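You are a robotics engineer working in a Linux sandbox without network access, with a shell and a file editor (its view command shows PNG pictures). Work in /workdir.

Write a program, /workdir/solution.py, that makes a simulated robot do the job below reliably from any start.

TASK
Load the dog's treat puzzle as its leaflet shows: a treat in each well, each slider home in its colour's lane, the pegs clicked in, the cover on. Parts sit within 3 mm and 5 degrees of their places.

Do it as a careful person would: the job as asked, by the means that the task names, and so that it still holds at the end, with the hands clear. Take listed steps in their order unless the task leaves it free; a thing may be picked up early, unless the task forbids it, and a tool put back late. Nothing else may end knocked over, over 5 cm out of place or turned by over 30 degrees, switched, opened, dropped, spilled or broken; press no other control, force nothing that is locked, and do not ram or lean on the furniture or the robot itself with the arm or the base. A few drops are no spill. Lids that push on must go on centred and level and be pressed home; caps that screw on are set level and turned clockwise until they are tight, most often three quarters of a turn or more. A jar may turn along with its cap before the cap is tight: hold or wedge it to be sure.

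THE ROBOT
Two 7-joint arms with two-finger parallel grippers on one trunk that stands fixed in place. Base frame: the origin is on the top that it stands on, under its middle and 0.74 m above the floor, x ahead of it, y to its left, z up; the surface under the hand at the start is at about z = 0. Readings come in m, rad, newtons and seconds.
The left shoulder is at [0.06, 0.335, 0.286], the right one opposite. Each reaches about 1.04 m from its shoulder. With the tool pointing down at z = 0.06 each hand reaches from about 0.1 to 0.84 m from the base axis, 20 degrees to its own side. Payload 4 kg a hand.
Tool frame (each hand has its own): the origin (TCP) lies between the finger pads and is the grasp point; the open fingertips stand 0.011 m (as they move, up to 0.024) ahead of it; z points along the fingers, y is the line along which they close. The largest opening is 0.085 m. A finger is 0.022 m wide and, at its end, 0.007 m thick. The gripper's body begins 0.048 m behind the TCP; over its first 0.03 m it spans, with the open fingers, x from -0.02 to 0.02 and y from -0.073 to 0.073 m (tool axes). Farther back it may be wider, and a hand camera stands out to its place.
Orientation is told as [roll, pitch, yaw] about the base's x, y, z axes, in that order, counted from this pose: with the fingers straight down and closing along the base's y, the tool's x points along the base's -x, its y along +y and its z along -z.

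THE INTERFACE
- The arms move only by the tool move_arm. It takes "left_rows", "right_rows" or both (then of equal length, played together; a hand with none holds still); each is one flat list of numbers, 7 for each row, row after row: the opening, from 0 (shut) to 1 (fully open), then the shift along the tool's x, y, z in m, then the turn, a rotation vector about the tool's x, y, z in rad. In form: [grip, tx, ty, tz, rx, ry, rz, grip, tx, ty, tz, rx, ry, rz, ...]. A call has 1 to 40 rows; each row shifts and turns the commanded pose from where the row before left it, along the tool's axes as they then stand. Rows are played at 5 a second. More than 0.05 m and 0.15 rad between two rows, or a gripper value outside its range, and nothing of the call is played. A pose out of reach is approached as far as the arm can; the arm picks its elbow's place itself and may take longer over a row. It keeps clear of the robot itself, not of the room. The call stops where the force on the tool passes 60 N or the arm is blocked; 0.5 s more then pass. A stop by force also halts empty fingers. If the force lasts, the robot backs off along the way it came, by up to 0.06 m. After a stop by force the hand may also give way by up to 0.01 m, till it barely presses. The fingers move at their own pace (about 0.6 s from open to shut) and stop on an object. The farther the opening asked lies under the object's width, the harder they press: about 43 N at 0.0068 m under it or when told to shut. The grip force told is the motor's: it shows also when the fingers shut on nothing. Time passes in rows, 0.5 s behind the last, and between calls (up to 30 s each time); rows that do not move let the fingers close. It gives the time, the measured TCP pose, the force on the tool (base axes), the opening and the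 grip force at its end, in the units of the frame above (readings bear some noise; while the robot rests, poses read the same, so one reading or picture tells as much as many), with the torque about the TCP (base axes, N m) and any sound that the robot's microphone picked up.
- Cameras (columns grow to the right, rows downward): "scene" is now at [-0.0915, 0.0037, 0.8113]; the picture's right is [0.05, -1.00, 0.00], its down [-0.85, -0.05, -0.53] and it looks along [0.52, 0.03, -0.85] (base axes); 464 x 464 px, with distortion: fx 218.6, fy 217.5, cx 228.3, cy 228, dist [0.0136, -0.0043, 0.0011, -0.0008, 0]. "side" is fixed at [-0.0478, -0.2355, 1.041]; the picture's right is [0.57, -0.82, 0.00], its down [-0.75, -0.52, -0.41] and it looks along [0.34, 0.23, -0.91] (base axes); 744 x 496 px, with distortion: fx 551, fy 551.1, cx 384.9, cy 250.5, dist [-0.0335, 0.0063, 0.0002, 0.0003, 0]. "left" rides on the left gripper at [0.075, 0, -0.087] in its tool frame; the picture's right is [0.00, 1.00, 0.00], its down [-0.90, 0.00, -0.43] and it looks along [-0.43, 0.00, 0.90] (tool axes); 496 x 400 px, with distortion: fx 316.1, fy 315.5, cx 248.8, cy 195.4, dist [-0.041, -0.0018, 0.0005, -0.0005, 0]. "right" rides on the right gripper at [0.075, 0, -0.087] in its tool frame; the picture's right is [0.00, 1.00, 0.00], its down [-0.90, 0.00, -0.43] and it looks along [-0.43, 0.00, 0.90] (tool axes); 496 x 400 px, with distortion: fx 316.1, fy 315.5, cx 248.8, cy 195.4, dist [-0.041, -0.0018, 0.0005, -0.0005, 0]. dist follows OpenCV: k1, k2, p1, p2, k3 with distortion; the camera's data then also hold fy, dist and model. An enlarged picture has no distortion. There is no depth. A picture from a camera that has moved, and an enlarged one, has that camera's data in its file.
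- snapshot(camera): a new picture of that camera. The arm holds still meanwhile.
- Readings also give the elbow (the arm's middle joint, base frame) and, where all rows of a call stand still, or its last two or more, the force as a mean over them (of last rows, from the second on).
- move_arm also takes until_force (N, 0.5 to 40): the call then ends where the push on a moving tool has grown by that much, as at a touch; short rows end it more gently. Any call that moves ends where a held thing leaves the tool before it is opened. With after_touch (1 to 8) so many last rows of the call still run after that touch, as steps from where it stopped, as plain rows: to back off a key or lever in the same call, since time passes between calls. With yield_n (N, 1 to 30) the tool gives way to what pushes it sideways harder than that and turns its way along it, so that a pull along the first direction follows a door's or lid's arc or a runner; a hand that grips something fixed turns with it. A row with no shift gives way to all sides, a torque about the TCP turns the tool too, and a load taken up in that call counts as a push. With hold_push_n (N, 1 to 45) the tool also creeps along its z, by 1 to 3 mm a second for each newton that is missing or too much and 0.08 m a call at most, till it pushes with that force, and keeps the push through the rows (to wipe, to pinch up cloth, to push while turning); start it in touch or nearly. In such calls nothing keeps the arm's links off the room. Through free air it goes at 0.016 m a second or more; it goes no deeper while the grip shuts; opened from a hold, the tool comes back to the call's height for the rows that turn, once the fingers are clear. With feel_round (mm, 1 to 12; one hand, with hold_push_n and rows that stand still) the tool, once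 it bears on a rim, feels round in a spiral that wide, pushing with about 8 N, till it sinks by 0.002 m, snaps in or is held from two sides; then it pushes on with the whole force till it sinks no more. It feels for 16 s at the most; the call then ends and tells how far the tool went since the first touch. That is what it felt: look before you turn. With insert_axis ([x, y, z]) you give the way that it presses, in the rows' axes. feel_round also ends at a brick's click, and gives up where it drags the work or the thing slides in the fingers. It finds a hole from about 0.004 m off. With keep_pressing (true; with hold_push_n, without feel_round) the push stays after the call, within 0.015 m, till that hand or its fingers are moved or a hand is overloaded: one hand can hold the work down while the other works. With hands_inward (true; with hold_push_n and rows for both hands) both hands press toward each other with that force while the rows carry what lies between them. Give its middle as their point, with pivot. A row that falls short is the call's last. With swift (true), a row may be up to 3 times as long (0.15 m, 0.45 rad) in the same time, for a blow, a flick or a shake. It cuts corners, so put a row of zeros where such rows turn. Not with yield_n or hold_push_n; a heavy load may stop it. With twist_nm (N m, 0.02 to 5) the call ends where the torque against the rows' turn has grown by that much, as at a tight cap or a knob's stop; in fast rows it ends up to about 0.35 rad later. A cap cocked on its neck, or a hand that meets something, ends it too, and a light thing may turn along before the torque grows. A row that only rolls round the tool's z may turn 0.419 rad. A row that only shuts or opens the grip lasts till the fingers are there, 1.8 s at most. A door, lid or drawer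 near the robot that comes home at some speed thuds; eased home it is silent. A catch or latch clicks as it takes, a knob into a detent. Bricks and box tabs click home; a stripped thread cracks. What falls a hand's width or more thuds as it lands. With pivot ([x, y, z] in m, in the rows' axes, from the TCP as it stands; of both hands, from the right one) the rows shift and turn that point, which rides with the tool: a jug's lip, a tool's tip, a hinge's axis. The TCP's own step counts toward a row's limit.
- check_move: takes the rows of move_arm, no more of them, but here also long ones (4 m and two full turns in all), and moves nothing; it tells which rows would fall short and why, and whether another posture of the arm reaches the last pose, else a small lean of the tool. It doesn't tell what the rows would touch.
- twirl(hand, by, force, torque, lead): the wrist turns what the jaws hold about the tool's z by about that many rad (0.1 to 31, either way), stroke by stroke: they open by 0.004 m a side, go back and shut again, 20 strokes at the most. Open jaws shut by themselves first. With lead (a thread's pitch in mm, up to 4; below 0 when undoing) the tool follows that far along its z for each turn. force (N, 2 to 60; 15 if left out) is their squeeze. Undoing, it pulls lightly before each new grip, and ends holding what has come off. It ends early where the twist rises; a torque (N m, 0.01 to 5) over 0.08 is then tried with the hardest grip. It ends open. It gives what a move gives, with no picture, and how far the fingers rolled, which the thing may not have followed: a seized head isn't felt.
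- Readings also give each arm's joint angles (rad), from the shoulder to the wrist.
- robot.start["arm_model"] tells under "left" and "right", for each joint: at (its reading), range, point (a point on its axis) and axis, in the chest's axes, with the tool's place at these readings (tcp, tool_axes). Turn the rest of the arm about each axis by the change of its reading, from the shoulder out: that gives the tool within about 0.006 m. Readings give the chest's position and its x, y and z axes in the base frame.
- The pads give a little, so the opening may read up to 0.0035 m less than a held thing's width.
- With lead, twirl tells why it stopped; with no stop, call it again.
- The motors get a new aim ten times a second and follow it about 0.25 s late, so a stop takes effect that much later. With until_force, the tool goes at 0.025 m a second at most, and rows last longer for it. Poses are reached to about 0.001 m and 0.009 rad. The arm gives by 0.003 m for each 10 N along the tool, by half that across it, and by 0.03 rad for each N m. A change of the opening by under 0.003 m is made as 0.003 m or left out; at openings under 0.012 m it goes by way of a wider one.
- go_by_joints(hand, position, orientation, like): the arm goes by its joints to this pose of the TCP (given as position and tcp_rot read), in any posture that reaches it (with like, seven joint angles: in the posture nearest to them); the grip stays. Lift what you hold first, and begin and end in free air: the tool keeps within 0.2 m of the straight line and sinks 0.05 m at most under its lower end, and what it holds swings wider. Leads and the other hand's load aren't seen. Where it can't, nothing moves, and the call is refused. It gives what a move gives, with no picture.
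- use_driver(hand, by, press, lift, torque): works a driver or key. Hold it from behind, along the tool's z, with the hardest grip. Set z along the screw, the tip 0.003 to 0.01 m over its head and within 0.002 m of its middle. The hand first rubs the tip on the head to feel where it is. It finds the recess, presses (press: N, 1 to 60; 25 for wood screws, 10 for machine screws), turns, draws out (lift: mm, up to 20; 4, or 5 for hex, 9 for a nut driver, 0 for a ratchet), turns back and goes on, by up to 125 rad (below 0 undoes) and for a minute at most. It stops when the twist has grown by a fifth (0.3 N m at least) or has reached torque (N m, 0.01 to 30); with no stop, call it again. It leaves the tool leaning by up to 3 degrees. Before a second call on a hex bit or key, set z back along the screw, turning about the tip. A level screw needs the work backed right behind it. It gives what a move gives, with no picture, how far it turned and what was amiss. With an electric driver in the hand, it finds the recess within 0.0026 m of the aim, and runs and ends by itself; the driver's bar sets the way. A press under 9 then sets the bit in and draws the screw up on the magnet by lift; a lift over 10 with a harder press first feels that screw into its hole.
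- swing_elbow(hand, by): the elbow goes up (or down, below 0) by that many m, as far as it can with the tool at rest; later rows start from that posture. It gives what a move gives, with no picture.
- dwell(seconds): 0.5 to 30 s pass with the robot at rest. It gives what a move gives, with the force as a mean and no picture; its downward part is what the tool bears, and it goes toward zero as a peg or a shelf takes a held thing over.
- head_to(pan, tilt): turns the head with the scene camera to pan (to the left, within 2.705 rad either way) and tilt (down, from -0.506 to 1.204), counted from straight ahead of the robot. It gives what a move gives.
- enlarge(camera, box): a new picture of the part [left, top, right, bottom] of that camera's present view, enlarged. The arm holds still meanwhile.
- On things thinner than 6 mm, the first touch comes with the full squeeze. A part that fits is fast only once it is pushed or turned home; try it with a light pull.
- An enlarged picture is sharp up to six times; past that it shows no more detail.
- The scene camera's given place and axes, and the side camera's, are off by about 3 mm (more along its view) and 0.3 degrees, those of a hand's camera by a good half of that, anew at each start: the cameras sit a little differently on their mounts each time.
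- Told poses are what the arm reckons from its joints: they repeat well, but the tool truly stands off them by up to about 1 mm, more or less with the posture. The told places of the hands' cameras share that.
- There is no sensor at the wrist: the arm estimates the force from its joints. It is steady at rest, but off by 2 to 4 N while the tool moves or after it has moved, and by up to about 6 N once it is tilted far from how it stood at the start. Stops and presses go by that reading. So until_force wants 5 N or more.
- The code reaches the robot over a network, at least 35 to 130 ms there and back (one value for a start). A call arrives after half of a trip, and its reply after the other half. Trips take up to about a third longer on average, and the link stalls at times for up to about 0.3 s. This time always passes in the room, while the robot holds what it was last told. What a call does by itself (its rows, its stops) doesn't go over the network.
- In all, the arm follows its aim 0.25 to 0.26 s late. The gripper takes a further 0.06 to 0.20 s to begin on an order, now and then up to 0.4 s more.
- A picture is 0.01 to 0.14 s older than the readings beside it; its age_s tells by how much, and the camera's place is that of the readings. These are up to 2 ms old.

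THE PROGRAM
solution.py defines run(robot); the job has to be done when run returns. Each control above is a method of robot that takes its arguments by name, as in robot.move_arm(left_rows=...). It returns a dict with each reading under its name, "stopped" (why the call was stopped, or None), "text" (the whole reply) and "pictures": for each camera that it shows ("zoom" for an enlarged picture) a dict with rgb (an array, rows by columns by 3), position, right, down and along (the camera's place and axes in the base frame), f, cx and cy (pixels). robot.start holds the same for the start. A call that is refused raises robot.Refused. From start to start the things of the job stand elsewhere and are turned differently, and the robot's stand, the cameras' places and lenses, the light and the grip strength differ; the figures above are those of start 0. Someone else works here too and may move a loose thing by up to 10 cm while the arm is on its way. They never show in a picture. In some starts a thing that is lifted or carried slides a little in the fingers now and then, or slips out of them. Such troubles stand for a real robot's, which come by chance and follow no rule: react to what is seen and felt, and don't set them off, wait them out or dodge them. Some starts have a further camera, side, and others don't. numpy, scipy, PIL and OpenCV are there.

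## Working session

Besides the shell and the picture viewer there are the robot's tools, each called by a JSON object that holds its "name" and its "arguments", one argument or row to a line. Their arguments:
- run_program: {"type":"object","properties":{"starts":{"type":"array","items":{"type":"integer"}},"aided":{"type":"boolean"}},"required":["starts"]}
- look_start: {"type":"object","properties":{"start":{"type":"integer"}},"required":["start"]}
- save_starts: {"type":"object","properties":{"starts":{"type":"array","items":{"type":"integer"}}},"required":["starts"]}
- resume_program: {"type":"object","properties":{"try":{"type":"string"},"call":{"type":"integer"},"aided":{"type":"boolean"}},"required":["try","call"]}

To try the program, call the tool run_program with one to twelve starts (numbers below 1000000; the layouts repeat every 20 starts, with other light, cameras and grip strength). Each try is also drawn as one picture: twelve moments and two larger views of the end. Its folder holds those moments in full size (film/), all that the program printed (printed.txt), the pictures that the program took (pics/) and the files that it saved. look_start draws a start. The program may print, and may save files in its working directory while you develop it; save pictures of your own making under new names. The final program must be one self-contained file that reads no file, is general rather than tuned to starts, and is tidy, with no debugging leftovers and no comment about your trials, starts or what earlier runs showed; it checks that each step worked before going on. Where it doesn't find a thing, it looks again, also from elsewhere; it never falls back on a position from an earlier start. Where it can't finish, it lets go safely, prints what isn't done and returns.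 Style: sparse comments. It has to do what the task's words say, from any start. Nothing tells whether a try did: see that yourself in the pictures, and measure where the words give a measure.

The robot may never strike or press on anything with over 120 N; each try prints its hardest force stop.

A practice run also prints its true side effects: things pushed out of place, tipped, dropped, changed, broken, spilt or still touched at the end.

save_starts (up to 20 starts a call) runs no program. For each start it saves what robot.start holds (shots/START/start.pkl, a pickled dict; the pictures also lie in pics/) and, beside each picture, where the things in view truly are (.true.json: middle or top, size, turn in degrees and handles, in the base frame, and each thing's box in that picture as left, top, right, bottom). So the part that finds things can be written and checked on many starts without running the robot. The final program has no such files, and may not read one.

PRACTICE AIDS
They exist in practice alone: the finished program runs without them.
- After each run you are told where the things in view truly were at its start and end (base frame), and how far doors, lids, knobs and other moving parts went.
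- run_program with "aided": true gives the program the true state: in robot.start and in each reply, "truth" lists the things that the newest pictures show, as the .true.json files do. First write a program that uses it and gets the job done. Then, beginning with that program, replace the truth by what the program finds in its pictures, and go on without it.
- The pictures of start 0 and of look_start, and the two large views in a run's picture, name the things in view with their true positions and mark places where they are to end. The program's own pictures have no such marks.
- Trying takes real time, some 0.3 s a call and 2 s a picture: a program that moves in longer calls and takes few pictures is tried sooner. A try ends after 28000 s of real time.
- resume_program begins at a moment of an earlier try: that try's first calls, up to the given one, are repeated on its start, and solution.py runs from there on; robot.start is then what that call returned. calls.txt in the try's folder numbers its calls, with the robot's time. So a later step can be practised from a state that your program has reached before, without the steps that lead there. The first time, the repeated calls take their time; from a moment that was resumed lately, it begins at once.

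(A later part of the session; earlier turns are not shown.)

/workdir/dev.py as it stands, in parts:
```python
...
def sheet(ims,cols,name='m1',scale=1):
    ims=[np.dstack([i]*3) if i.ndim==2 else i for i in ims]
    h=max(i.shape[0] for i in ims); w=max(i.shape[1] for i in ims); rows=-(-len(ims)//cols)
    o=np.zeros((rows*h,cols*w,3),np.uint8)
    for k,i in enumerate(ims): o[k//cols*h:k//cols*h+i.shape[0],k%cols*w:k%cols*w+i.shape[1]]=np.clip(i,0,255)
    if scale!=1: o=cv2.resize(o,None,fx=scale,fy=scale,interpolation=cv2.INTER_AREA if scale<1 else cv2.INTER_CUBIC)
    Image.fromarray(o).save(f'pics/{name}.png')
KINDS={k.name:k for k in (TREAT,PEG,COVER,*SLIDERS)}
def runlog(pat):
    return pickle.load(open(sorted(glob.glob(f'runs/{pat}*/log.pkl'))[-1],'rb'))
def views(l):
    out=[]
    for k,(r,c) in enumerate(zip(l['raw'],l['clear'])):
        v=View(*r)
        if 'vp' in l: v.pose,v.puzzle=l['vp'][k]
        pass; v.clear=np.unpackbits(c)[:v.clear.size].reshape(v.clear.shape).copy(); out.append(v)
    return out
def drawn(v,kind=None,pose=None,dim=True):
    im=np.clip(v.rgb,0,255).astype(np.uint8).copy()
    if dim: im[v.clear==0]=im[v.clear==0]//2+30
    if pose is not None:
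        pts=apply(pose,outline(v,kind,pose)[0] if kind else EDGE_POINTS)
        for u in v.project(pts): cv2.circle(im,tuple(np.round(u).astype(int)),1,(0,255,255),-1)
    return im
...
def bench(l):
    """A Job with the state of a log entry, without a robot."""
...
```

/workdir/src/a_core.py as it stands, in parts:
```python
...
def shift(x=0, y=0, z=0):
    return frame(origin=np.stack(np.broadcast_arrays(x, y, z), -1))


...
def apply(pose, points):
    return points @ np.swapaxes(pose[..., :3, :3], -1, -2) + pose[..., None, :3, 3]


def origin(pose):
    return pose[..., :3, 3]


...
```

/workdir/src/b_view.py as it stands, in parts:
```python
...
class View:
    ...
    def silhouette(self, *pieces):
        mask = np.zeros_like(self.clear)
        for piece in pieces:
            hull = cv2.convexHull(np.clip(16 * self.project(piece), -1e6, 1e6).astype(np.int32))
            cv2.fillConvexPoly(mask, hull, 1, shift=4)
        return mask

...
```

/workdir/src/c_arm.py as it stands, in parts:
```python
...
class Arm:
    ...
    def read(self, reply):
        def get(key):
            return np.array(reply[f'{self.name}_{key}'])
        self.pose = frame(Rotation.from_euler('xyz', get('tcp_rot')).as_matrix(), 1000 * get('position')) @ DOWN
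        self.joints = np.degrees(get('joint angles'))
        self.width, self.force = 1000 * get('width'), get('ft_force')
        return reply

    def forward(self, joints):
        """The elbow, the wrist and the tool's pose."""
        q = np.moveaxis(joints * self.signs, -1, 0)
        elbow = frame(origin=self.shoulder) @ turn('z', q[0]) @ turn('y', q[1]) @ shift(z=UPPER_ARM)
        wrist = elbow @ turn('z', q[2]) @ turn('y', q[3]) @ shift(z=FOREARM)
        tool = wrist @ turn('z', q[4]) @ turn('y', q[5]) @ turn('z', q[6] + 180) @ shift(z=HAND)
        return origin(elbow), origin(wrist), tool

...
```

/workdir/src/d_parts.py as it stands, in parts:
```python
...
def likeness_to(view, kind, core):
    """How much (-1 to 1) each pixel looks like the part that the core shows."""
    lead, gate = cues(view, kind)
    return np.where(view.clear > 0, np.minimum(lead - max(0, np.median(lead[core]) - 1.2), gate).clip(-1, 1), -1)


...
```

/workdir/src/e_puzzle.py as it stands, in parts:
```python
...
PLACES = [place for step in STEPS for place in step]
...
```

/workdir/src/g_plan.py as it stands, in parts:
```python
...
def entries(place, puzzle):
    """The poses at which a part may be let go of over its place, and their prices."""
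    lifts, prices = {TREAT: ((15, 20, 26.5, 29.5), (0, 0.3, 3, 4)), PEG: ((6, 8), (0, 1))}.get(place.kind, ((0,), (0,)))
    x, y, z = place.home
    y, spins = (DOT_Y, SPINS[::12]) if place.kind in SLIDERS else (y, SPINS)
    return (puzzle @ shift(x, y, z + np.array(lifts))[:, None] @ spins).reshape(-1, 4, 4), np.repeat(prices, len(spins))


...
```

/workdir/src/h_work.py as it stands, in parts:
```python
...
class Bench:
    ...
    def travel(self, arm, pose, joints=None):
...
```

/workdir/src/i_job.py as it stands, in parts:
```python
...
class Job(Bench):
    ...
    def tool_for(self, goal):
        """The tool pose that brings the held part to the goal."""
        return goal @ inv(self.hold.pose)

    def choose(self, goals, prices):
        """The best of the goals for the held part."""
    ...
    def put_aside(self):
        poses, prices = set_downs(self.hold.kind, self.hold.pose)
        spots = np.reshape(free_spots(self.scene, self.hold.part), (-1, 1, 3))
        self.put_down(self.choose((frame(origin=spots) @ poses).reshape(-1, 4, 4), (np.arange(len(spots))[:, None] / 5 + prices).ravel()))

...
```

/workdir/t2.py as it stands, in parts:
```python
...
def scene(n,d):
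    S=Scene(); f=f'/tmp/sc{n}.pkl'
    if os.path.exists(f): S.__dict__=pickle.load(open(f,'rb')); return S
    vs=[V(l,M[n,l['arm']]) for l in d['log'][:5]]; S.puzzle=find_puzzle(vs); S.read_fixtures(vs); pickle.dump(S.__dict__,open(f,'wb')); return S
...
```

```bash
cd /workdir && sed -n '/plan the red slider/,$p' runs/012_start47/notes.txt | cut -c1-420; echo; grep -n "SETBACK" -B6 runs/012_start47/notes.txt | head -12; echo; sed -n '/plan the peg/,$p' runs/012_start42/notes.txt | cut -c1-220
```

```text
297 602 plan the red slider home 0.25 0.73 []
302 626 pregrasp left 0.00 [-1.23  1.07 -0.3 ] 0.86
305 630 gripped 18.00 [-1.6  0.1  1.4] [ 0.39 -0.26  0.18]
308 632 hold [ 0.04 -0.6   0.11] [-0.    0.01  0.71] 1.07
308 632 hold [-0.48 -0.62  1.39] [ 0.34 -0.    0.89] 1.11
311 638 hold [-2.54  0.27  0.06] [-0.   -0.01 -0.31] 0.91
311 638 hold [-3.48  0.19  2.35] [-0.17  1.67 -0.28] 0.99
312 638 puzzle [-1.66 -1.01 -0.02] 0.80
314 639 hold [ 0.32 -0.17  0.09] [-0.    0.    0.06] 0.93
314 639 hold [-0.59 -0.21  2.28] [-0.04  1.47  0.1 ] 1.03
315 639 puzzle [-0.01  0.17  0.02] 0.78
319 643 down None [ 0.53 -0.36 -0.38] [ 0.2 -0.8  1.5] 
324 648 puzzle [-0.17  0.21 -0.01] 0.80
326 655 slid None [-0.77  0.81 -0.32] [-1.54 -5.66 -0.1 ] 
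332 660 puzzle [ 0.59 -0.21  0.12] 0.84
335 663 puzzle [-0.34 -0.1  -0.05] 0.79
335 663 inplace the red slider home [0.35 0.59 0.41] 1.68 1.76
335 663 plan the yellow slider home 2.95 3.46 []
339 678 pregrasp right 21.32 [ 0.39 -0.64  0.71] 1.05
342 682 gripped 18.00 [ 0.3 -0.1 -0.1] [ 0.73 -0.76 -0.16]
345 684 hold [-1.04  0.58  0.13] [-0.   -0.03 -0.85] 0.94
345 684 hold [-1.57  0.61  1.28] [ 1.17 -1.2  -0.5 ] 1.01
348 689 hold [-0.93 -0.08  0.13] [ 0.   -0.03 -0.5 ] 0.81
348 689 hold [-1.59 -0.03  1.74] [ 0.83 -0.3  -0.18] 0.96
349 689 puzzle [1.58 0.89 0.01] 0.81
351 690 hold [0.71 0.2  0.03] [ 0.   -0.01 -0.02] 1.02
351 690 hold [ 0.71  0.22 -0.19] [ 0.4  -2.    0.13] 1.02
352 690 puzzle [-0.01  0.22 -0.06] 0.81
356 694 EVENT move_arm stopped in row 4 (right hand): the force on the tool changed by as much as was asked; the commanded pose now lies on the row's line, as far along as the tool got 
356 694 down stopped in row 4 (right hand): the force on the tool changed by as much as was asked; the commanded pose now lies on the row's line, as far along as the tool got [ 0.48  0.35 10.69] [ 0.7 -0.5  0.5] 
358 703 EVENT move_arm stopped in row 2 (right hand): it sank and bears again, or is held from two sides; the commanded pose is now the measured one 
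358 703 felt stopped in row 2 (right hand): it sank and bears again, or is held from two sides; the commanded pose is now the measured one [-2.82 -2.45 -4.21] [1.1 0.3 2.1] clock: 703.3
left_position: [0.3303, 0.5453, 0.3301]
left_tcp_rot: [-0.004, -0.002, 1.573]
left_ft_force: [3.0, -1.6, 1.4]
left_mean force: [2.94, -1.69, 1.27]
left_ft_torque: [0.24, 0.41, -0.13]
left_width: 0.0852
left_grip_force: 0.0
left_joint angles: [-0.572, 0.086, 0.115, 1.695, -0.01, 1.358, 2.258]
left_elbow: [0.088, 0.3542, 0.7051]
right_position: [0.3467, 0.0649, 0.0633]
right_tcp_rot: [0.004, -0.204, -3.14]
right_ft_force: [1.1, 0.3, 2.1]
right_mean force: [0.66, -1.1, 6.54]
right_ft_torque: [0.06, 0.13, 0.12]
right_width: 0.018
right_grip_force: 17.9
right_joint angles: [0.845, 0.791, 0.0, 1.534, -0.182, 0.963, -0.73]
right_elbow: [0.2618, -0.1101, 0.5821]
right joints allow a turn about the tool's z of: [2.967, -4.712]
the right tool went since the first touch: [-0.0036, -0.0029, -0.0145]
chest position: [-0.0001, 0.0001, 0.2859]
chest axes: [[1.0, 0.0, 0.0], [0.0, 1.0, 0.0], [0.0, 0.0, 1.0]]
head pan, tilt: [0.033, 1.042]
stopped in row 2 (right hand): it sank and bears again, or is held from two sides; the commanded pose is now the measured one
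363 709 puzzle [ 1.08 -0.58 -0.07] 0.83
365 716 slid None [-1.26 -0.62  1.08] [ 0.16 -1.41  0.2 ] 
371 731 puzzle [-1.37 -0.68 -0.04] 0.81
374 734 puzzle [ 0.67  0.03 -0.08] 0.82
374 734 inplace the yellow slider home [-0.63  0.41  0.21] 0.03 1.53
374 734 plan the blue slider home 0.17 0.91 []
379 745 pregrasp right 0.00 [ 0.16 -0.23 -0.09] 1.11
382 749 gripped 18.00 [ 0.8 -1.5  0.5] [ 0.03 -0.53 -0.34]
385 750 hold [0.09 0.23 0.01] [ 0.   -0.05  0.29] 1.08
385 750 hold [-0.12  0.06  0.68] [ 0.47 -1.19  0.36] 1.07
388 758 hold [-0.56  0.58  0.07] [-0.   -0.    0.09] 0.93
388 758 hold [-1.22  0.59  1.57] [-0.49  1.21 -0.24] 0.99
389 758 puzzle [ 0.93  0.82 -0.06] 0.82
391 759 hold [-0.52 -0.04  0.07] [-0.    0.01 -0.07] 0.94
391 759 hold [-1.18 -0.02  1.59] [-0.32  1.27 -0.28] 1.01
392 759 puzzle [ 0.03 -0.49 -0.07] 0.81
396 763 down None [ 0.23 -0.02 -0.38] [ 0.  -0.2  0.8] 
401 768 puzzle [0.13 0.21 0.04] 0.82
403 775 slid None [-1.13 -0.1   0.88] [ 0.39 -0.41  1.3 ] 
409 780 puzzle [-0.04 -0.01  0.05] 0.82
412 783 puzzle [-0.08  0.39  0.08] 0.82
412 783 inplace the blue slider home [0.06 0.32 0.05] 0.75 1.66
412 783 plan the peg behind the red slider 0.54 1.55 []
415 792 pregrasp right 48.00 [ 1.8  -1.87  0.08] 0.88
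418 796 gripped 21.60 [-0.3  0.7 -1.2] [-0.31  0.65  0.91]
421 798 hold [-0.96  0.24  0.06] [ 0.01  0.   -0.  ] 0.88
421 798 hold [-1.57  0.18  0.97] [ 0.29 -0.24 -0.  ] 0.89
423 811 hold [1.62 0.5  0.06] [-0.  0.  0.] 0.86
423 811 hold [1.11 0.5  0.92] [-0.14 -0.47  0.  ] 0.88
424 811 puzzle [ 0.43 -0.42 -0.11] 0.76
426 812 hold [-0.03 -0.12  0.06] [-0.  0. -0.] 0.73
426 812 hold [-0.97 -0.07  1.35] [-0.11  0.95 -0.  ] 0.80
427 812 puzzle [ 0.16  0.11 -0.05] 0.73
431 817 down None [-0.03 -0.07  0.24] [ 0.  -1.5  3.2] 
436 827 puzzle [-0.91  0.3   0.03] 0.75
438 830 touch None [0.26 1.37 3.32] [ 1.2 -2.3  7.6] 
439 833 EVENT move_arm None heard: snap
439 833 pressed None [ 1.96  2.37 -0.18] [ -6.9 -11.7  44.7] heard: snap
444 843 puzzle [-1.33 -0.54  0.04] 0.80
447 846 puzzle [ 0.39 -0.2  -0.  ] 0.80
447 846 inplace the peg behind the red slider [-0.39 -0.01  0.53] 0.46 0.91
447 846 plan the peg behind the yellow slider 0.26 inf [np.float64(1.4987573597546118)]
452 859 pregrasp right 0.00 [ 0.99 -0.64  0.26] 0.98
456 864 gripped 21.60 [ 0.8 -0.7 -0.1] [0.22 0.12 0.66]
459 866 hold [ 0.41 -0.33  0.04] [ 0.    0.01 -0.  ] 0.97
459 866 hold [-0.12 -0.36  0.82] [ 0.03 -0.47  0.  ] 0.98
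472 896 inspect peg [342.19 244.5   21.58] 89.97 0.90
472 896 plan the peg behind the yellow slider 0.28 1.57 []
476 907 pregrasp left 48.00 [0.18 0.26 0.19] 0.93
479 911 gripped 22.00 [-1.4 -1.6  1.3] [ 0.   -0.46 -0.4 ]
482 913 hold [-0.36  0.83 -0.06] [-0. -0. -0.] 0.97
482 913 hold [ 0.12  0.85 -0.86] [ 0.07  0.01 -0.  ] 0.98
487 926 hold [0.45 0.73 0.06] [-0.01 -0.   -0.  ] 0.76
487 926 hold [0.03 0.68 0.71] [-0.33 -0.43 -0.  ] 0.78
488 926 puzzle [-0.47 -0.66 -0.07] 0.75
490 927 hold [ 0.01 -0.57  0.03] [ 0.  0. -0.] 0.91
490 927 hold [-0.32 -0.53  0.49] [ 0.    0.13 -0.  ] 0.88
491 927 puzzle [ 0.54  0.06 -0.02] 0.67
493 930 down None [ 0.2  -0.06  1.62] [-0.6 -0.1 -0.1] 
498 937 puzzle [-0.48  0.36 -0.05] 0.78
500 941 touch None [ 0.48 -0.57  3.32] [ 0.2 -0.3 10.6] 
501 944 EVENT move_arm None heard: snap
501 944 pressed None [ 1.38 -1.37 -0.68] [-8.1  3.9 44.5] heard: snap
506 948 puzzle [-0.44  0.17 -0.01] 0.80
509 950 puzzle [ 0.57  0.07 -0.04] 0.82
509 950 inplace the peg behind the yellow slider [0.14 0.07 0.17] 0.67 0.92
509 950 plan the peg behind the blue slider 5.60 inf [np.float64(7.429883895559362)]
512 957 pregrasp left 19.12 [ 0.44 -0.05 -0.08] 0.87
515 961 gripped 21.60 [-0.3 -0.5  0.6] [ 0.68 -0.52 -0.14]
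518 962 hold [-0.54 -0.9   0.03] [-0.01  0.02 -0.  ] 0.83
518 962 hold [-2.17 -0.61 -2.34] [-0.02 13.42 -0.  ] 0.68
530 984 inspect peg [342.56 244.89  21.53] 90.03 0.89
530 984 plan the peg behind the blue slider 0.08 1.47 []
535 997 pregrasp right 48.00 [ 1.2  -2.    0.08] 1.00
538 1001 gripped 22.00 [-0.1  0.2  1.3] [ 0.2  -0.36 -0.09]
541 1003 hold [0.78 0.25 0.03] [ 0.04  0.   -0.  ] 0.97
541 1003 hold [0.59 0.39 0.29] [ 1.01  0.28 -0.  ] 1.00
544 1009 hold [0. 0. 0.] [-0. -0. -0.] 0.00
544 1009 hold [0. 0. 0.] [-0. -0. -0.] 0.00
544 1009 SETBACK the peg is not seen well in the hand
556 1031 survey [396.18  36.23   0.  ]
556 1031 SETBACK the right arm cannot go there: it found no way there; nothing moved

11-82 207 inspect treat [335.45 246.99  18.66] 0.00 0.98
12-88 220 inspect treat [310.11 320.37  18.55] 0.00 0.94
13-94 234 inspect treat [282.8  411.43  19.06] 0.00 0.93
14-100 244 inspect treat [236.72 386.8   18.61] 0.00 1.00
15-100 244 plan a treat in well 1 0.00 2.59 []
16-103 252 pregrasp left 0.00 [0. 0. 0.] 0.00
17:103 252 SETBACK the treat is not where it was
--
219-535 997 pregrasp right 48.00 [ 1.2  -2.    0.08] 1.00
220-538 1001 gripped 22.00 [-0.1  0.2  1.3] [ 0.2  -0.36 -0.09]
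221-541 1003 hold [0.78 0.25 0.03] [ 0.04  0.   -0.  ] 0.97
222-541 1003 hold [0.59 0.39 0.29] [ 1.01  0.28 -0.  ] 1.00

320 591 plan the peg behind the red slider 0.00 inf [np.float64(1.3491710866626137)]
323 596 pregrasp right 0.00 [0.22 0.93 0.16] 0.95
326 601 gripped 21.60 [0.5 0.7 1.6] [-0.27 -0.67 -0.34]
329 603 hold [-0.2   1.12 -0.03] [-0.   -0.02 -0.  ] 0.93
329 603 hold [-0.22  1.15 -0.04] [-0.02 -0.72 -0.  ] 0.94
342 633 inspect peg [246.98  84.62  21.16] 89.98 0.85
342 633 plan the peg behind the red slider 0.00 0.80 []
346 645 pregrasp left 48.00 [0.68 0.94 0.06] 0.98
349 649 gripped 21.60 [-2.2 -2.6  0.6] [ 0.45 -0.3   0.32]
352 651 hold [-0.09 -0.4   0.06] [-0.  0. -0.] 0.90
352 651 hold [-0.73 -0.46  1.14] [-0.31  0.04 -0.  ] 0.95
353 654 SETBACK the left arm cannot go there: it found no way there; nothing moved
353 654 SETBACK the left arm cannot go there: it found no way there; nothing moved
353 654 SETBACK the left arm cannot go there: it found no way there; nothing moved
```

View /workdir/runs/012_start47/film.png

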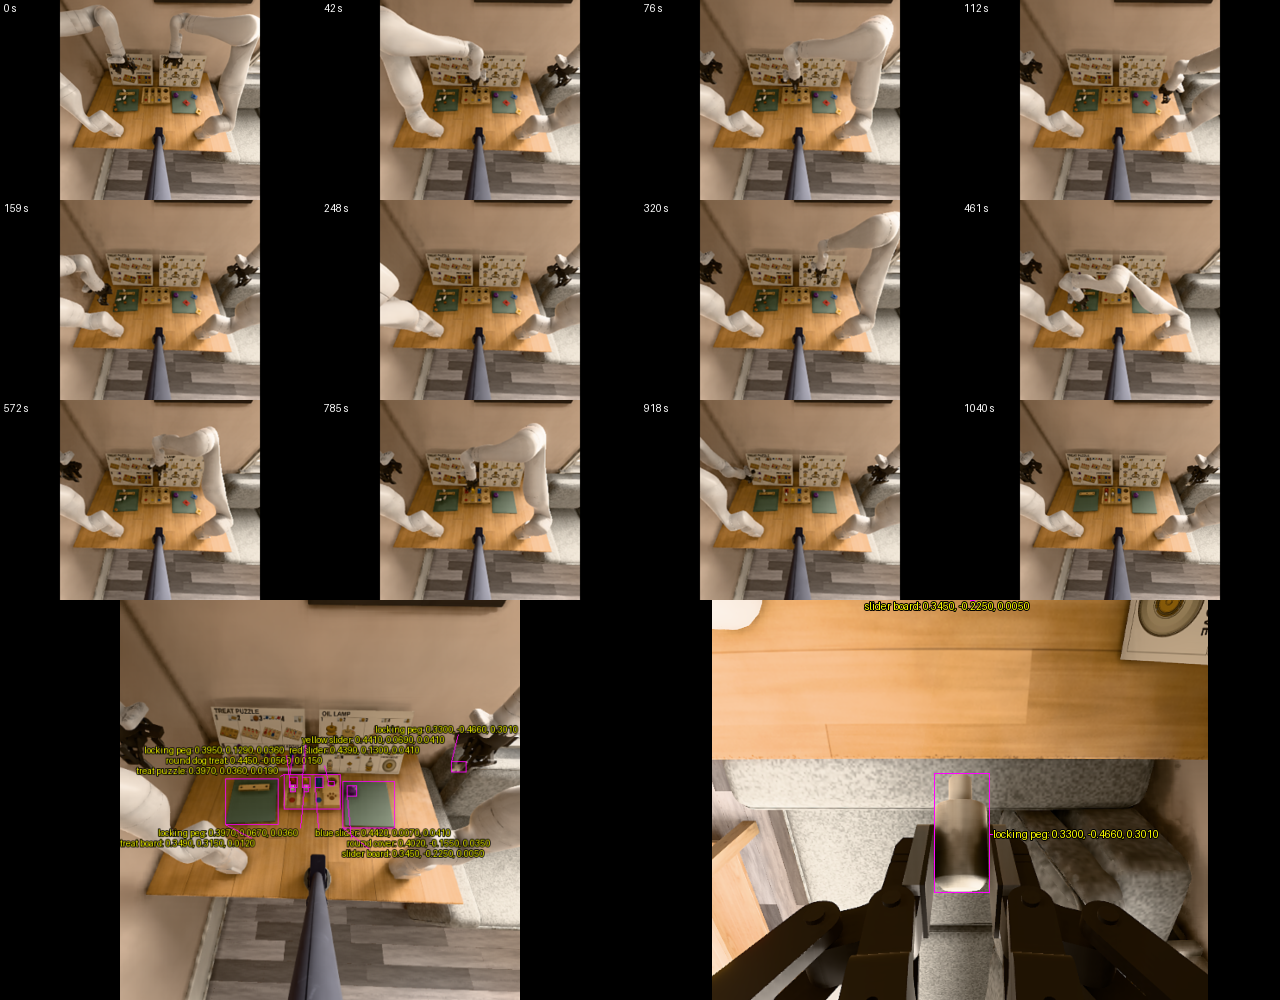

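```bash
cd /workdir && export OMP_NUM_THREADS=1 && python3 - <<'E'
from dev import *
L=runlog('012_start47')
ims=[]
for l in L:
    if l['raw'] and (l['line'].endswith(' 0.00') and l['tag'] in('hold','pregrasp') or l['call'] in (426,487)and l['tag']=='hold'):
        v=views(l)[0]; k=KINDS[l['kind']]; print(l['line'])
        core=v.silhouette(*(apply(l['pose'],p) for p in k.pieces))&v.clear>0
        lk=likeness_to(v,k,core)
        print(np.mean(lk[core]>0), np.percentile(v.hue[core],[10,50,90]), np.percentile(v.saturation[core],[10,50,90]),np.percentile(v.redness[core],[10,50,90]))
        ims+=[drawn(v,k,l['pose']),(lk*127+128)]
sheet(ims,4,scale=0.5)
E
sed -n '353,354p' runs/012_start42/calls.txt | cut -c1-400; tail -12 runs/012_start47/calls.txt | cut -c1-330
```

```text
pregrasp left 0.00 [0. 0. 0.] 0.00
0.0 [83.27 85.05 86.45] [0.26 0.27 0.28] [-0.12 -0.12 -0.11]
hold [-0.03 -0.12  0.06] [-0.  0. -0.] 0.73
0.6765042979942694 [31.07 33.59 38.3 ] [0.26 0.33 0.62] [0.12 0.15 0.27]
hold [0.45 0.73 0.06] [-0.01 -0.   -0.  ] 0.76
0.7757174022486995 [32.82 35.07 38.12] [0.23 0.3  0.59] [0.1  0.13 0.24]
hold [0. 0. 0.] [-0. -0. -0.] 0.00
0.27078908347693664 [30.93 32.19 35.49] [0.34 0.46 0.86] [0.17 0.23 0.37]
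353 654.5 s go_by_joints
354 657.7 s go_by_joints
546 1015.6 s go_by_joints
547 1015.7 s snapshot
548 1018.9 s go_by_joints
549 1019.0 s snapshot
550 1022.8 s go_by_joints
551 1025.4 s go_by_joints
552 1025.4 s snapshot
553 1028.5 s go_by_joints
554 1028.5 s snapshot
555 1030.8 s go_by_joints
556 1030.9 s snapshot
557 1040.5 s go_by_joints
```

View /workdir/pics/m1.png

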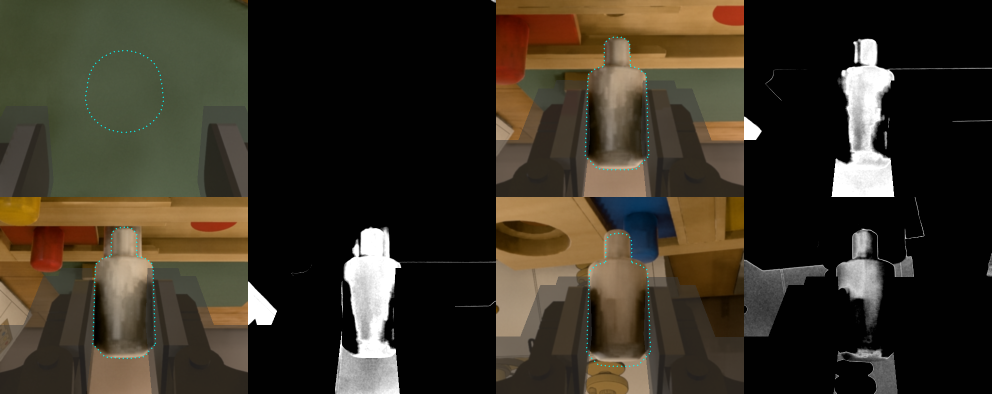

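```bash
cd /workdir && export OMP_NUM_THREADS=1 && python3 - <<'E'
from dev import *
for pat in ('012_start42','012_start47'):
  L=runlog(pat)
  S=[l for l in L if l['tag']=='SETBACK' and 'no way' in l['line']][0]
  J=bench(S)
  for a in J.arms: print(a.name,a.joints,origin(a.pose))
  def swing(self,joints,pose):
      q=np.linspace(self.joints,joints,30); P=origin(self.forward(q)[2])
      print(' swing',self.name,self.joints,'->',joints,'off',norm(P-np.linspace(P[0],P[-1],30),axis=1).max(),'sink',min(P[0,2],P[-1,2])-P[:,2].min(), P[0],P[-1])
      self.joints=joints; self.pose=pose; return dict(stopped=None)
  Arm.swing=swing
  try:
    if '42' in pat:
      e=J.choose(*entries(PLACES[7],J.scene.puzzle)); J.travel(J.hold.arm,shift(z=40)@J.tool_for(e))
    else:
      J.put_aside()
  except Exception as ex: print(repr(ex))
E
ls runs/012_start42; grep -c . runs/012_start42/calls.txt
```

```text
left [ 37.82  27.22  -2.69 105.42  71.39 -24.69  -4.3 ] [ 482.8 -189.   290.1]
right [-18.11  -0.57   9.63 102.9    0.    77.69 117.4 ] [ 330.3 -470.2  330.1]
 swing left [ 37.82  27.22  -2.69 105.42  71.39 -24.69  -4.3 ] -> [79.81 51.    0.   82.57 34.27 76.5  37.56] off 104.47742338937333 sink 4.446993844863755 [ 483.73 -188.89  289.85] [303.77 -69.09 103.88]
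left [58.33 30.83 -1.89 60.62  1.09 88.69 30.31] [ 329.4 -125.2  329.8]
right [ -0.4   -1.38  26.59 103.59   0.8   77.41 116.88] [ 330.  -470.   329.8]
 swing right [ -0.4   -1.38  26.59 103.59   0.8   77.41 116.88] -> [-15.1   20.45   0.   137.93  71.48 -14.28  10.69] off 160.24374151443283 sink 0.0 [ 324.53 -470.19  329.68] [ 460.98 -363.45  117.88]
 swing right [-15.1   20.45   0.   137.93  71.48 -14.28  10.69] -> [-23.98  44.05   0.   132.65 116.59 -49.41  -3.96] off 35.250141475629995 sink 2.7622822792949933 [ 460.98 -363.45  117.88] [ 343.75 -226.44   67.25]
AttributeError("'types.SimpleNamespace' object has no attribute 'move_arm'")
calls.txt
film
film.png
log.pkl
notes.txt
pics
printed.txt
solution.py
361
```

```bash
cd /workdir && export OMP_NUM_THREADS=1 && python3 - <<'E'
from dev import *
L=runlog('012_start42')
S=[l for l in L if l['tag']=='hold'][-1]
J=bench(S)
def swing(self,joints,pose):
      q=np.linspace(self.joints,joints,30); P=origin(self.forward(q)[2])
      print(' swing',self.name,self.joints,'->',joints.round(1).tolist(),'off',norm(P-np.linspace(P[0],P[-1],30),axis=1).max(),'sink',min(P[0,2],P[-1,2])-P[:,2].min(), P[0],P[-1])
      self.joints=joints; self.pose=pose; return dict(stopped=None)
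Arm.swing=swing
e=J.choose(*entries(PLACES[7],J.scene.puzzle)); J.travel(J.hold.arm,shift(z=40)@J.tool_for(e))
E
cat > dev_x1.py <<'E'
def run(robot):
    print(robot.start.keys())
    a=Arm.__new__(Arm); a.robot=robot; a.name='left'; a.side=1; a.shoulder=np.array([60,330,285.8]); a.signs=np.array([-1,1,1,1,1,1,1]); a.read(robot.start)
    goal=np.array(GOAL)
    for it in range(4):
        q0=a.joints.copy()
        for f in (1,.9,.75,.5,.25):
            q=q0+(goal-q0)*f
            try:
                a.swing(q,a.forward(q)[2]); print('ok',f,q,a.joints); break
            except Retry as e: print('no',f,q,e)
        if f==1: break
E
```

```text
 swing left [  4.53  42.97   0.11 131.78 119.4  -50.82  -5.9 ] -> [39.8, 27.4, 0.0, 105.4, 72.2, -25.6, -5.8] off 82.3262443124376 sink 2.7558229889457095 [259.26 104.96  74.85] [ 482.88 -188.58  286.57]
 swing left [ 39.82  27.35   0.   105.42  72.15 -25.61  -5.77] -> [79.8, 51.0, 0.0, 82.5, 34.3, 76.5, 37.6] off 105.49753261351329 sink 3.934109063329231 [ 482.88 -188.58  286.57] [304.14 -69.3  103.9 ]
```

```bash
cd /workdir && echo "GOAL=[79.8, 51.0, 0.0, 82.5, 34.3, 76.5, 37.6]" >> dev_x1.py && cat src/*.py dev_x1.py > solution.py
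```

```text
(no output)
```

{"name": "resume_program", "arguments": {
  "try": "runs/012_start42",
  "call": 353,
  "aided": true
}}

```text
start 42: the program ran to its end; ended at 662 s after 4 calls; force stops 0; side effects: puzzle peg is still touched; picture: runs/013_start42/film.png
truly, at the start (base frame, m): treat puzzle middle [0.315, -0.15, 0.019], turned -90.0 degrees; round dog treat middle [0.366, 0.128, 0.018], turned -152.0 degrees; round dog treat middle [0.228, 0.196, 0.018], turned 75.0 degrees; round dog treat middle [0.166, 0.074, 0.018], turned 37.0 degrees; round dog treat middle [0.349, 0.217, 0.018], turned 108.0 degrees; red slider middle [0.383, -0.526, 0.025], turned 39.0 degrees; yellow slider middle [0.303, -0.355, 0.025], turned -76.0 degrees; blue slider middle [0.22, -0.503, 0.025], turned -64.0 degrees; round cover middle [0.361, -0.443, 0.035], turned -111.0 degrees; locking peg middle [0.331, 0.08, 0.021], turned 100.0 degrees; locking peg middle [0.245, 0.057, 0.021], turned 52.0 degrees; locking peg middle [0.183, 0.025, 0.019], turned -37.0 degrees; oil lamp leaflet middle [0.569, -0.4, 0.133], turned -90.0 degrees; treat puzzle leaflet middle [0.541, 0.138, 0.133], turned -95.0 degrees; slider board middle [0.294, -0.461, 0.005], turned -79.0 degrees; treat board middle [0.255, 0.162, 0.012], turned -76.0 degrees
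truly, at the end (base frame, m): treat puzzle middle [0.316, -0.151, 0.019], turned -90.0 degrees; round dog treat middle [0.359, -0.12, 0.015], turned -88.0 degrees; round dog treat middle [0.363, -0.248, 0.015], turned -30.0 degrees; round dog treat middle [0.359, -0.057, 0.015], turned 162.0 degrees; round dog treat middle [0.359, -0.181, 0.015], turned 8.0 degrees; red slider middle [0.36, -0.058, 0.041], turned 90.0 degrees; yellow slider middle [0.36, -0.12, 0.041], turned -90.0 degrees; blue slider middle [0.36, -0.182, 0.041], turned -90.0 degrees; round cover middle [0.361, -0.443, 0.035], turned -111.0 degrees; locking peg middle [0.331, 0.08, 0.021], turned 100.0 degrees; locking peg middle [0.316, -0.057, 0.082], turned -124.0 degrees; locking peg middle [0.184, 0.025, 0.019], turned -35.0 degrees; treat board middle [0.255, 0.162, 0.012], turned -76.0 degrees; treat puzzle leaflet middle [0.541, 0.138, 0.133], turned -95.0 degrees; slider board middle [0.294, -0.461, 0.005], turned -79.0 degrees; oil lamp leaflet middle [0.569, -0.4, 0.133], turned -90.0 degrees
dict_keys(['stopped', 'text', 'clock', 'left_position', 'left_tcp_rot', 'left_ft_force', 'left_ft_torque', 'left_width', 'left_grip_force', 'left_joint angles', 'left_elbow', 'right_position', 'right_tcp_rot', 'right_ft_force', 'right_ft_torque', 'right_width', 'right_grip_force', 'right_joint angles', 'right_elbow', 'chest position', 'chest axes', 'head pan, tilt', 'truth', 'pictures', 'arm_model'])
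no 1 [79.8 51.   0.  82.5 34.3 76.5 37.6] the left arm cannot go there: it found no way there; nothing moved
no 0.9 [75.60152145 48.62154953 -0.26929016 84.79242343 38.00905413 66.3805519
 33.41028165] the left arm cannot go there: it found no way there; nothing moved
ok 0.75 [69.30380362 45.05387382 -0.67322541 88.23105858 43.57263532 51.20137976
 27.12570413] [68.12468184 45.20637004 -2.29183118 88.12090889 44.69070802 51.68079312
 26.81442481]
ok 1 [79.8 51.   0.  82.5 34.3 76.5 37.6] [79.18276729 50.99324377 -1.08861981 82.62051406 35.17960862 76.60445721
 37.01307357]
```

```bash
cd /workdir && cat > dev_x1.py <<'E'
def run(robot):
    print(robot.start['right_position'],robot.start['right_ft_force'])
    r=robot.snapshot(camera='right'); print([t for t in r['truth'] if 'yellow' in t['name'] or t['name']=='treat puzzle'])
    r=robot.enlarge(camera='right',box=[130,130,370,330])
    r=robot.dwell(seconds=1); print(r['right_ft_force'])
E
cat src/*.py dev_x1.py > solution.py
```

```text
(no output)
```

{"name": "resume_program", "arguments": {
  "try": "runs/012_start47",
  "call": 356,
  "aided": true
}}

```text
start 47: the program ran to its end; ended at 696 s after 3 calls; force stops 0; side effects: puzzle yellow is still touched; picture: runs/014_start47/film.png
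truly, at the start (base frame, m): treat puzzle middle [0.397, 0.037, 0.019], turned -89.0 degrees; round dog treat middle [0.237, 0.386, 0.018], turned -17.0 degrees; round dog treat middle [0.311, 0.32, 0.018], turned 172.0 degrees; round dog treat middle [0.336, 0.247, 0.018], turned -16.0 degrees; round dog treat middle [0.284, 0.411, 0.018], turned -47.0 degrees; red slider middle [0.327, -0.25, 0.025], turned -47.0 degrees; yellow slider middle [0.244, -0.351, 0.022], turned 60.0 degrees; blue slider middle [0.397, -0.333, 0.025], turned 152.0 degrees; round cover middle [0.402, -0.155, 0.035], turned 108.0 degrees; locking peg middle [0.339, 0.386, 0.021], turned 112.0 degrees; locking peg middle [0.443, 0.355, 0.021], turned 47.0 degrees; locking peg middle [0.364, 0.334, 0.021], turned -17.0 degrees; oil lamp leaflet middle [0.619, -0.2, 0.133], turned -90.0 degrees; treat board middle [0.349, 0.315, 0.012], turned -86.0 degrees; treat puzzle leaflet middle [0.622, 0.286, 0.133], turned -90.0 degrees; slider board middle [0.345, -0.225, 0.005], turned -90.0 degrees
truly, at the end (base frame, m): treat puzzle middle [0.397, 0.037, 0.019], turned -89.0 degrees; round dog treat middle [0.445, -0.055, 0.015], turned -52.0 degrees; round dog treat middle [0.439, 0.069, 0.015], turned -106.0 degrees; round dog treat middle [0.438, 0.132, 0.015], turned -35.0 degrees; round dog treat middle [0.443, 0.008, 0.015], turned -159.0 degrees; red slider middle [0.44, 0.131, 0.041], turned -89.0 degrees; yellow slider middle [0.343, 0.068, 0.053], turned 91.0 degrees; blue slider middle [0.397, -0.333, 0.025], turned 152.0 degrees; round cover middle [0.402, -0.155, 0.035], turned 108.0 degrees; locking peg middle [0.337, 0.385, 0.021], turned -162.0 degrees; locking peg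 middle [0.443, 0.356, 0.021], turned 134.0 degrees; locking peg middle [0.363, 0.33, 0.021], turned -106.0 degrees; treat board middle [0.349, 0.315, 0.012], turned -86.0 degrees; slider board middle [0.345, -0.225, 0.005], turned -90.0 degrees; treat puzzle leaflet middle [0.622, 0.286, 0.133], turned -90.0 degrees; oil lamp leaflet middle [0.619, -0.2, 0.133], turned -90.0 degrees
[0.3499, 0.0678, 0.0781] [0.7, -0.5, 0.5]
[{'name': 'treat puzzle', 'centre': [0.397, 0.037, 0.019], 'size': [0.26, 0.175, 0.038], 'yaw': -89.0, 'tilt': 0, 'foot_top_z': [0.0, 0.038]}, {'name': 'yellow slider', 'centre': [0.343, 0.068, 0.053], 'size': [0.045, 0.056, 0.03], 'yaw': 91.0, 'tilt': 1, 'foot_top_z': [0.037, 0.068]}]
[0.8, -0.5, 0.2]
```

```bash
cd /workdir && ls runs/014_start47/pics | tail -5; export OMP_NUM_THREADS=1; python3 - <<'E'
from dev import *
L=runlog('012_start47')
ims=[drawn(views(l)[0],KINDS[l['kind']],l['pose']) for l in L if l['tag']=='hold' and l['raw'] and l['call'] in (314,351,391)]
ims.append(np.array(Image.open(sorted(glob.glob('runs/014_start47/pics/*zoom*.png'))[-1]).convert('RGB').resize((496,413))))
sheet(ims,2,scale=1)
E
```

```text
401_right.json
401_right.png
402_zoom.json
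402_zoom.png
```

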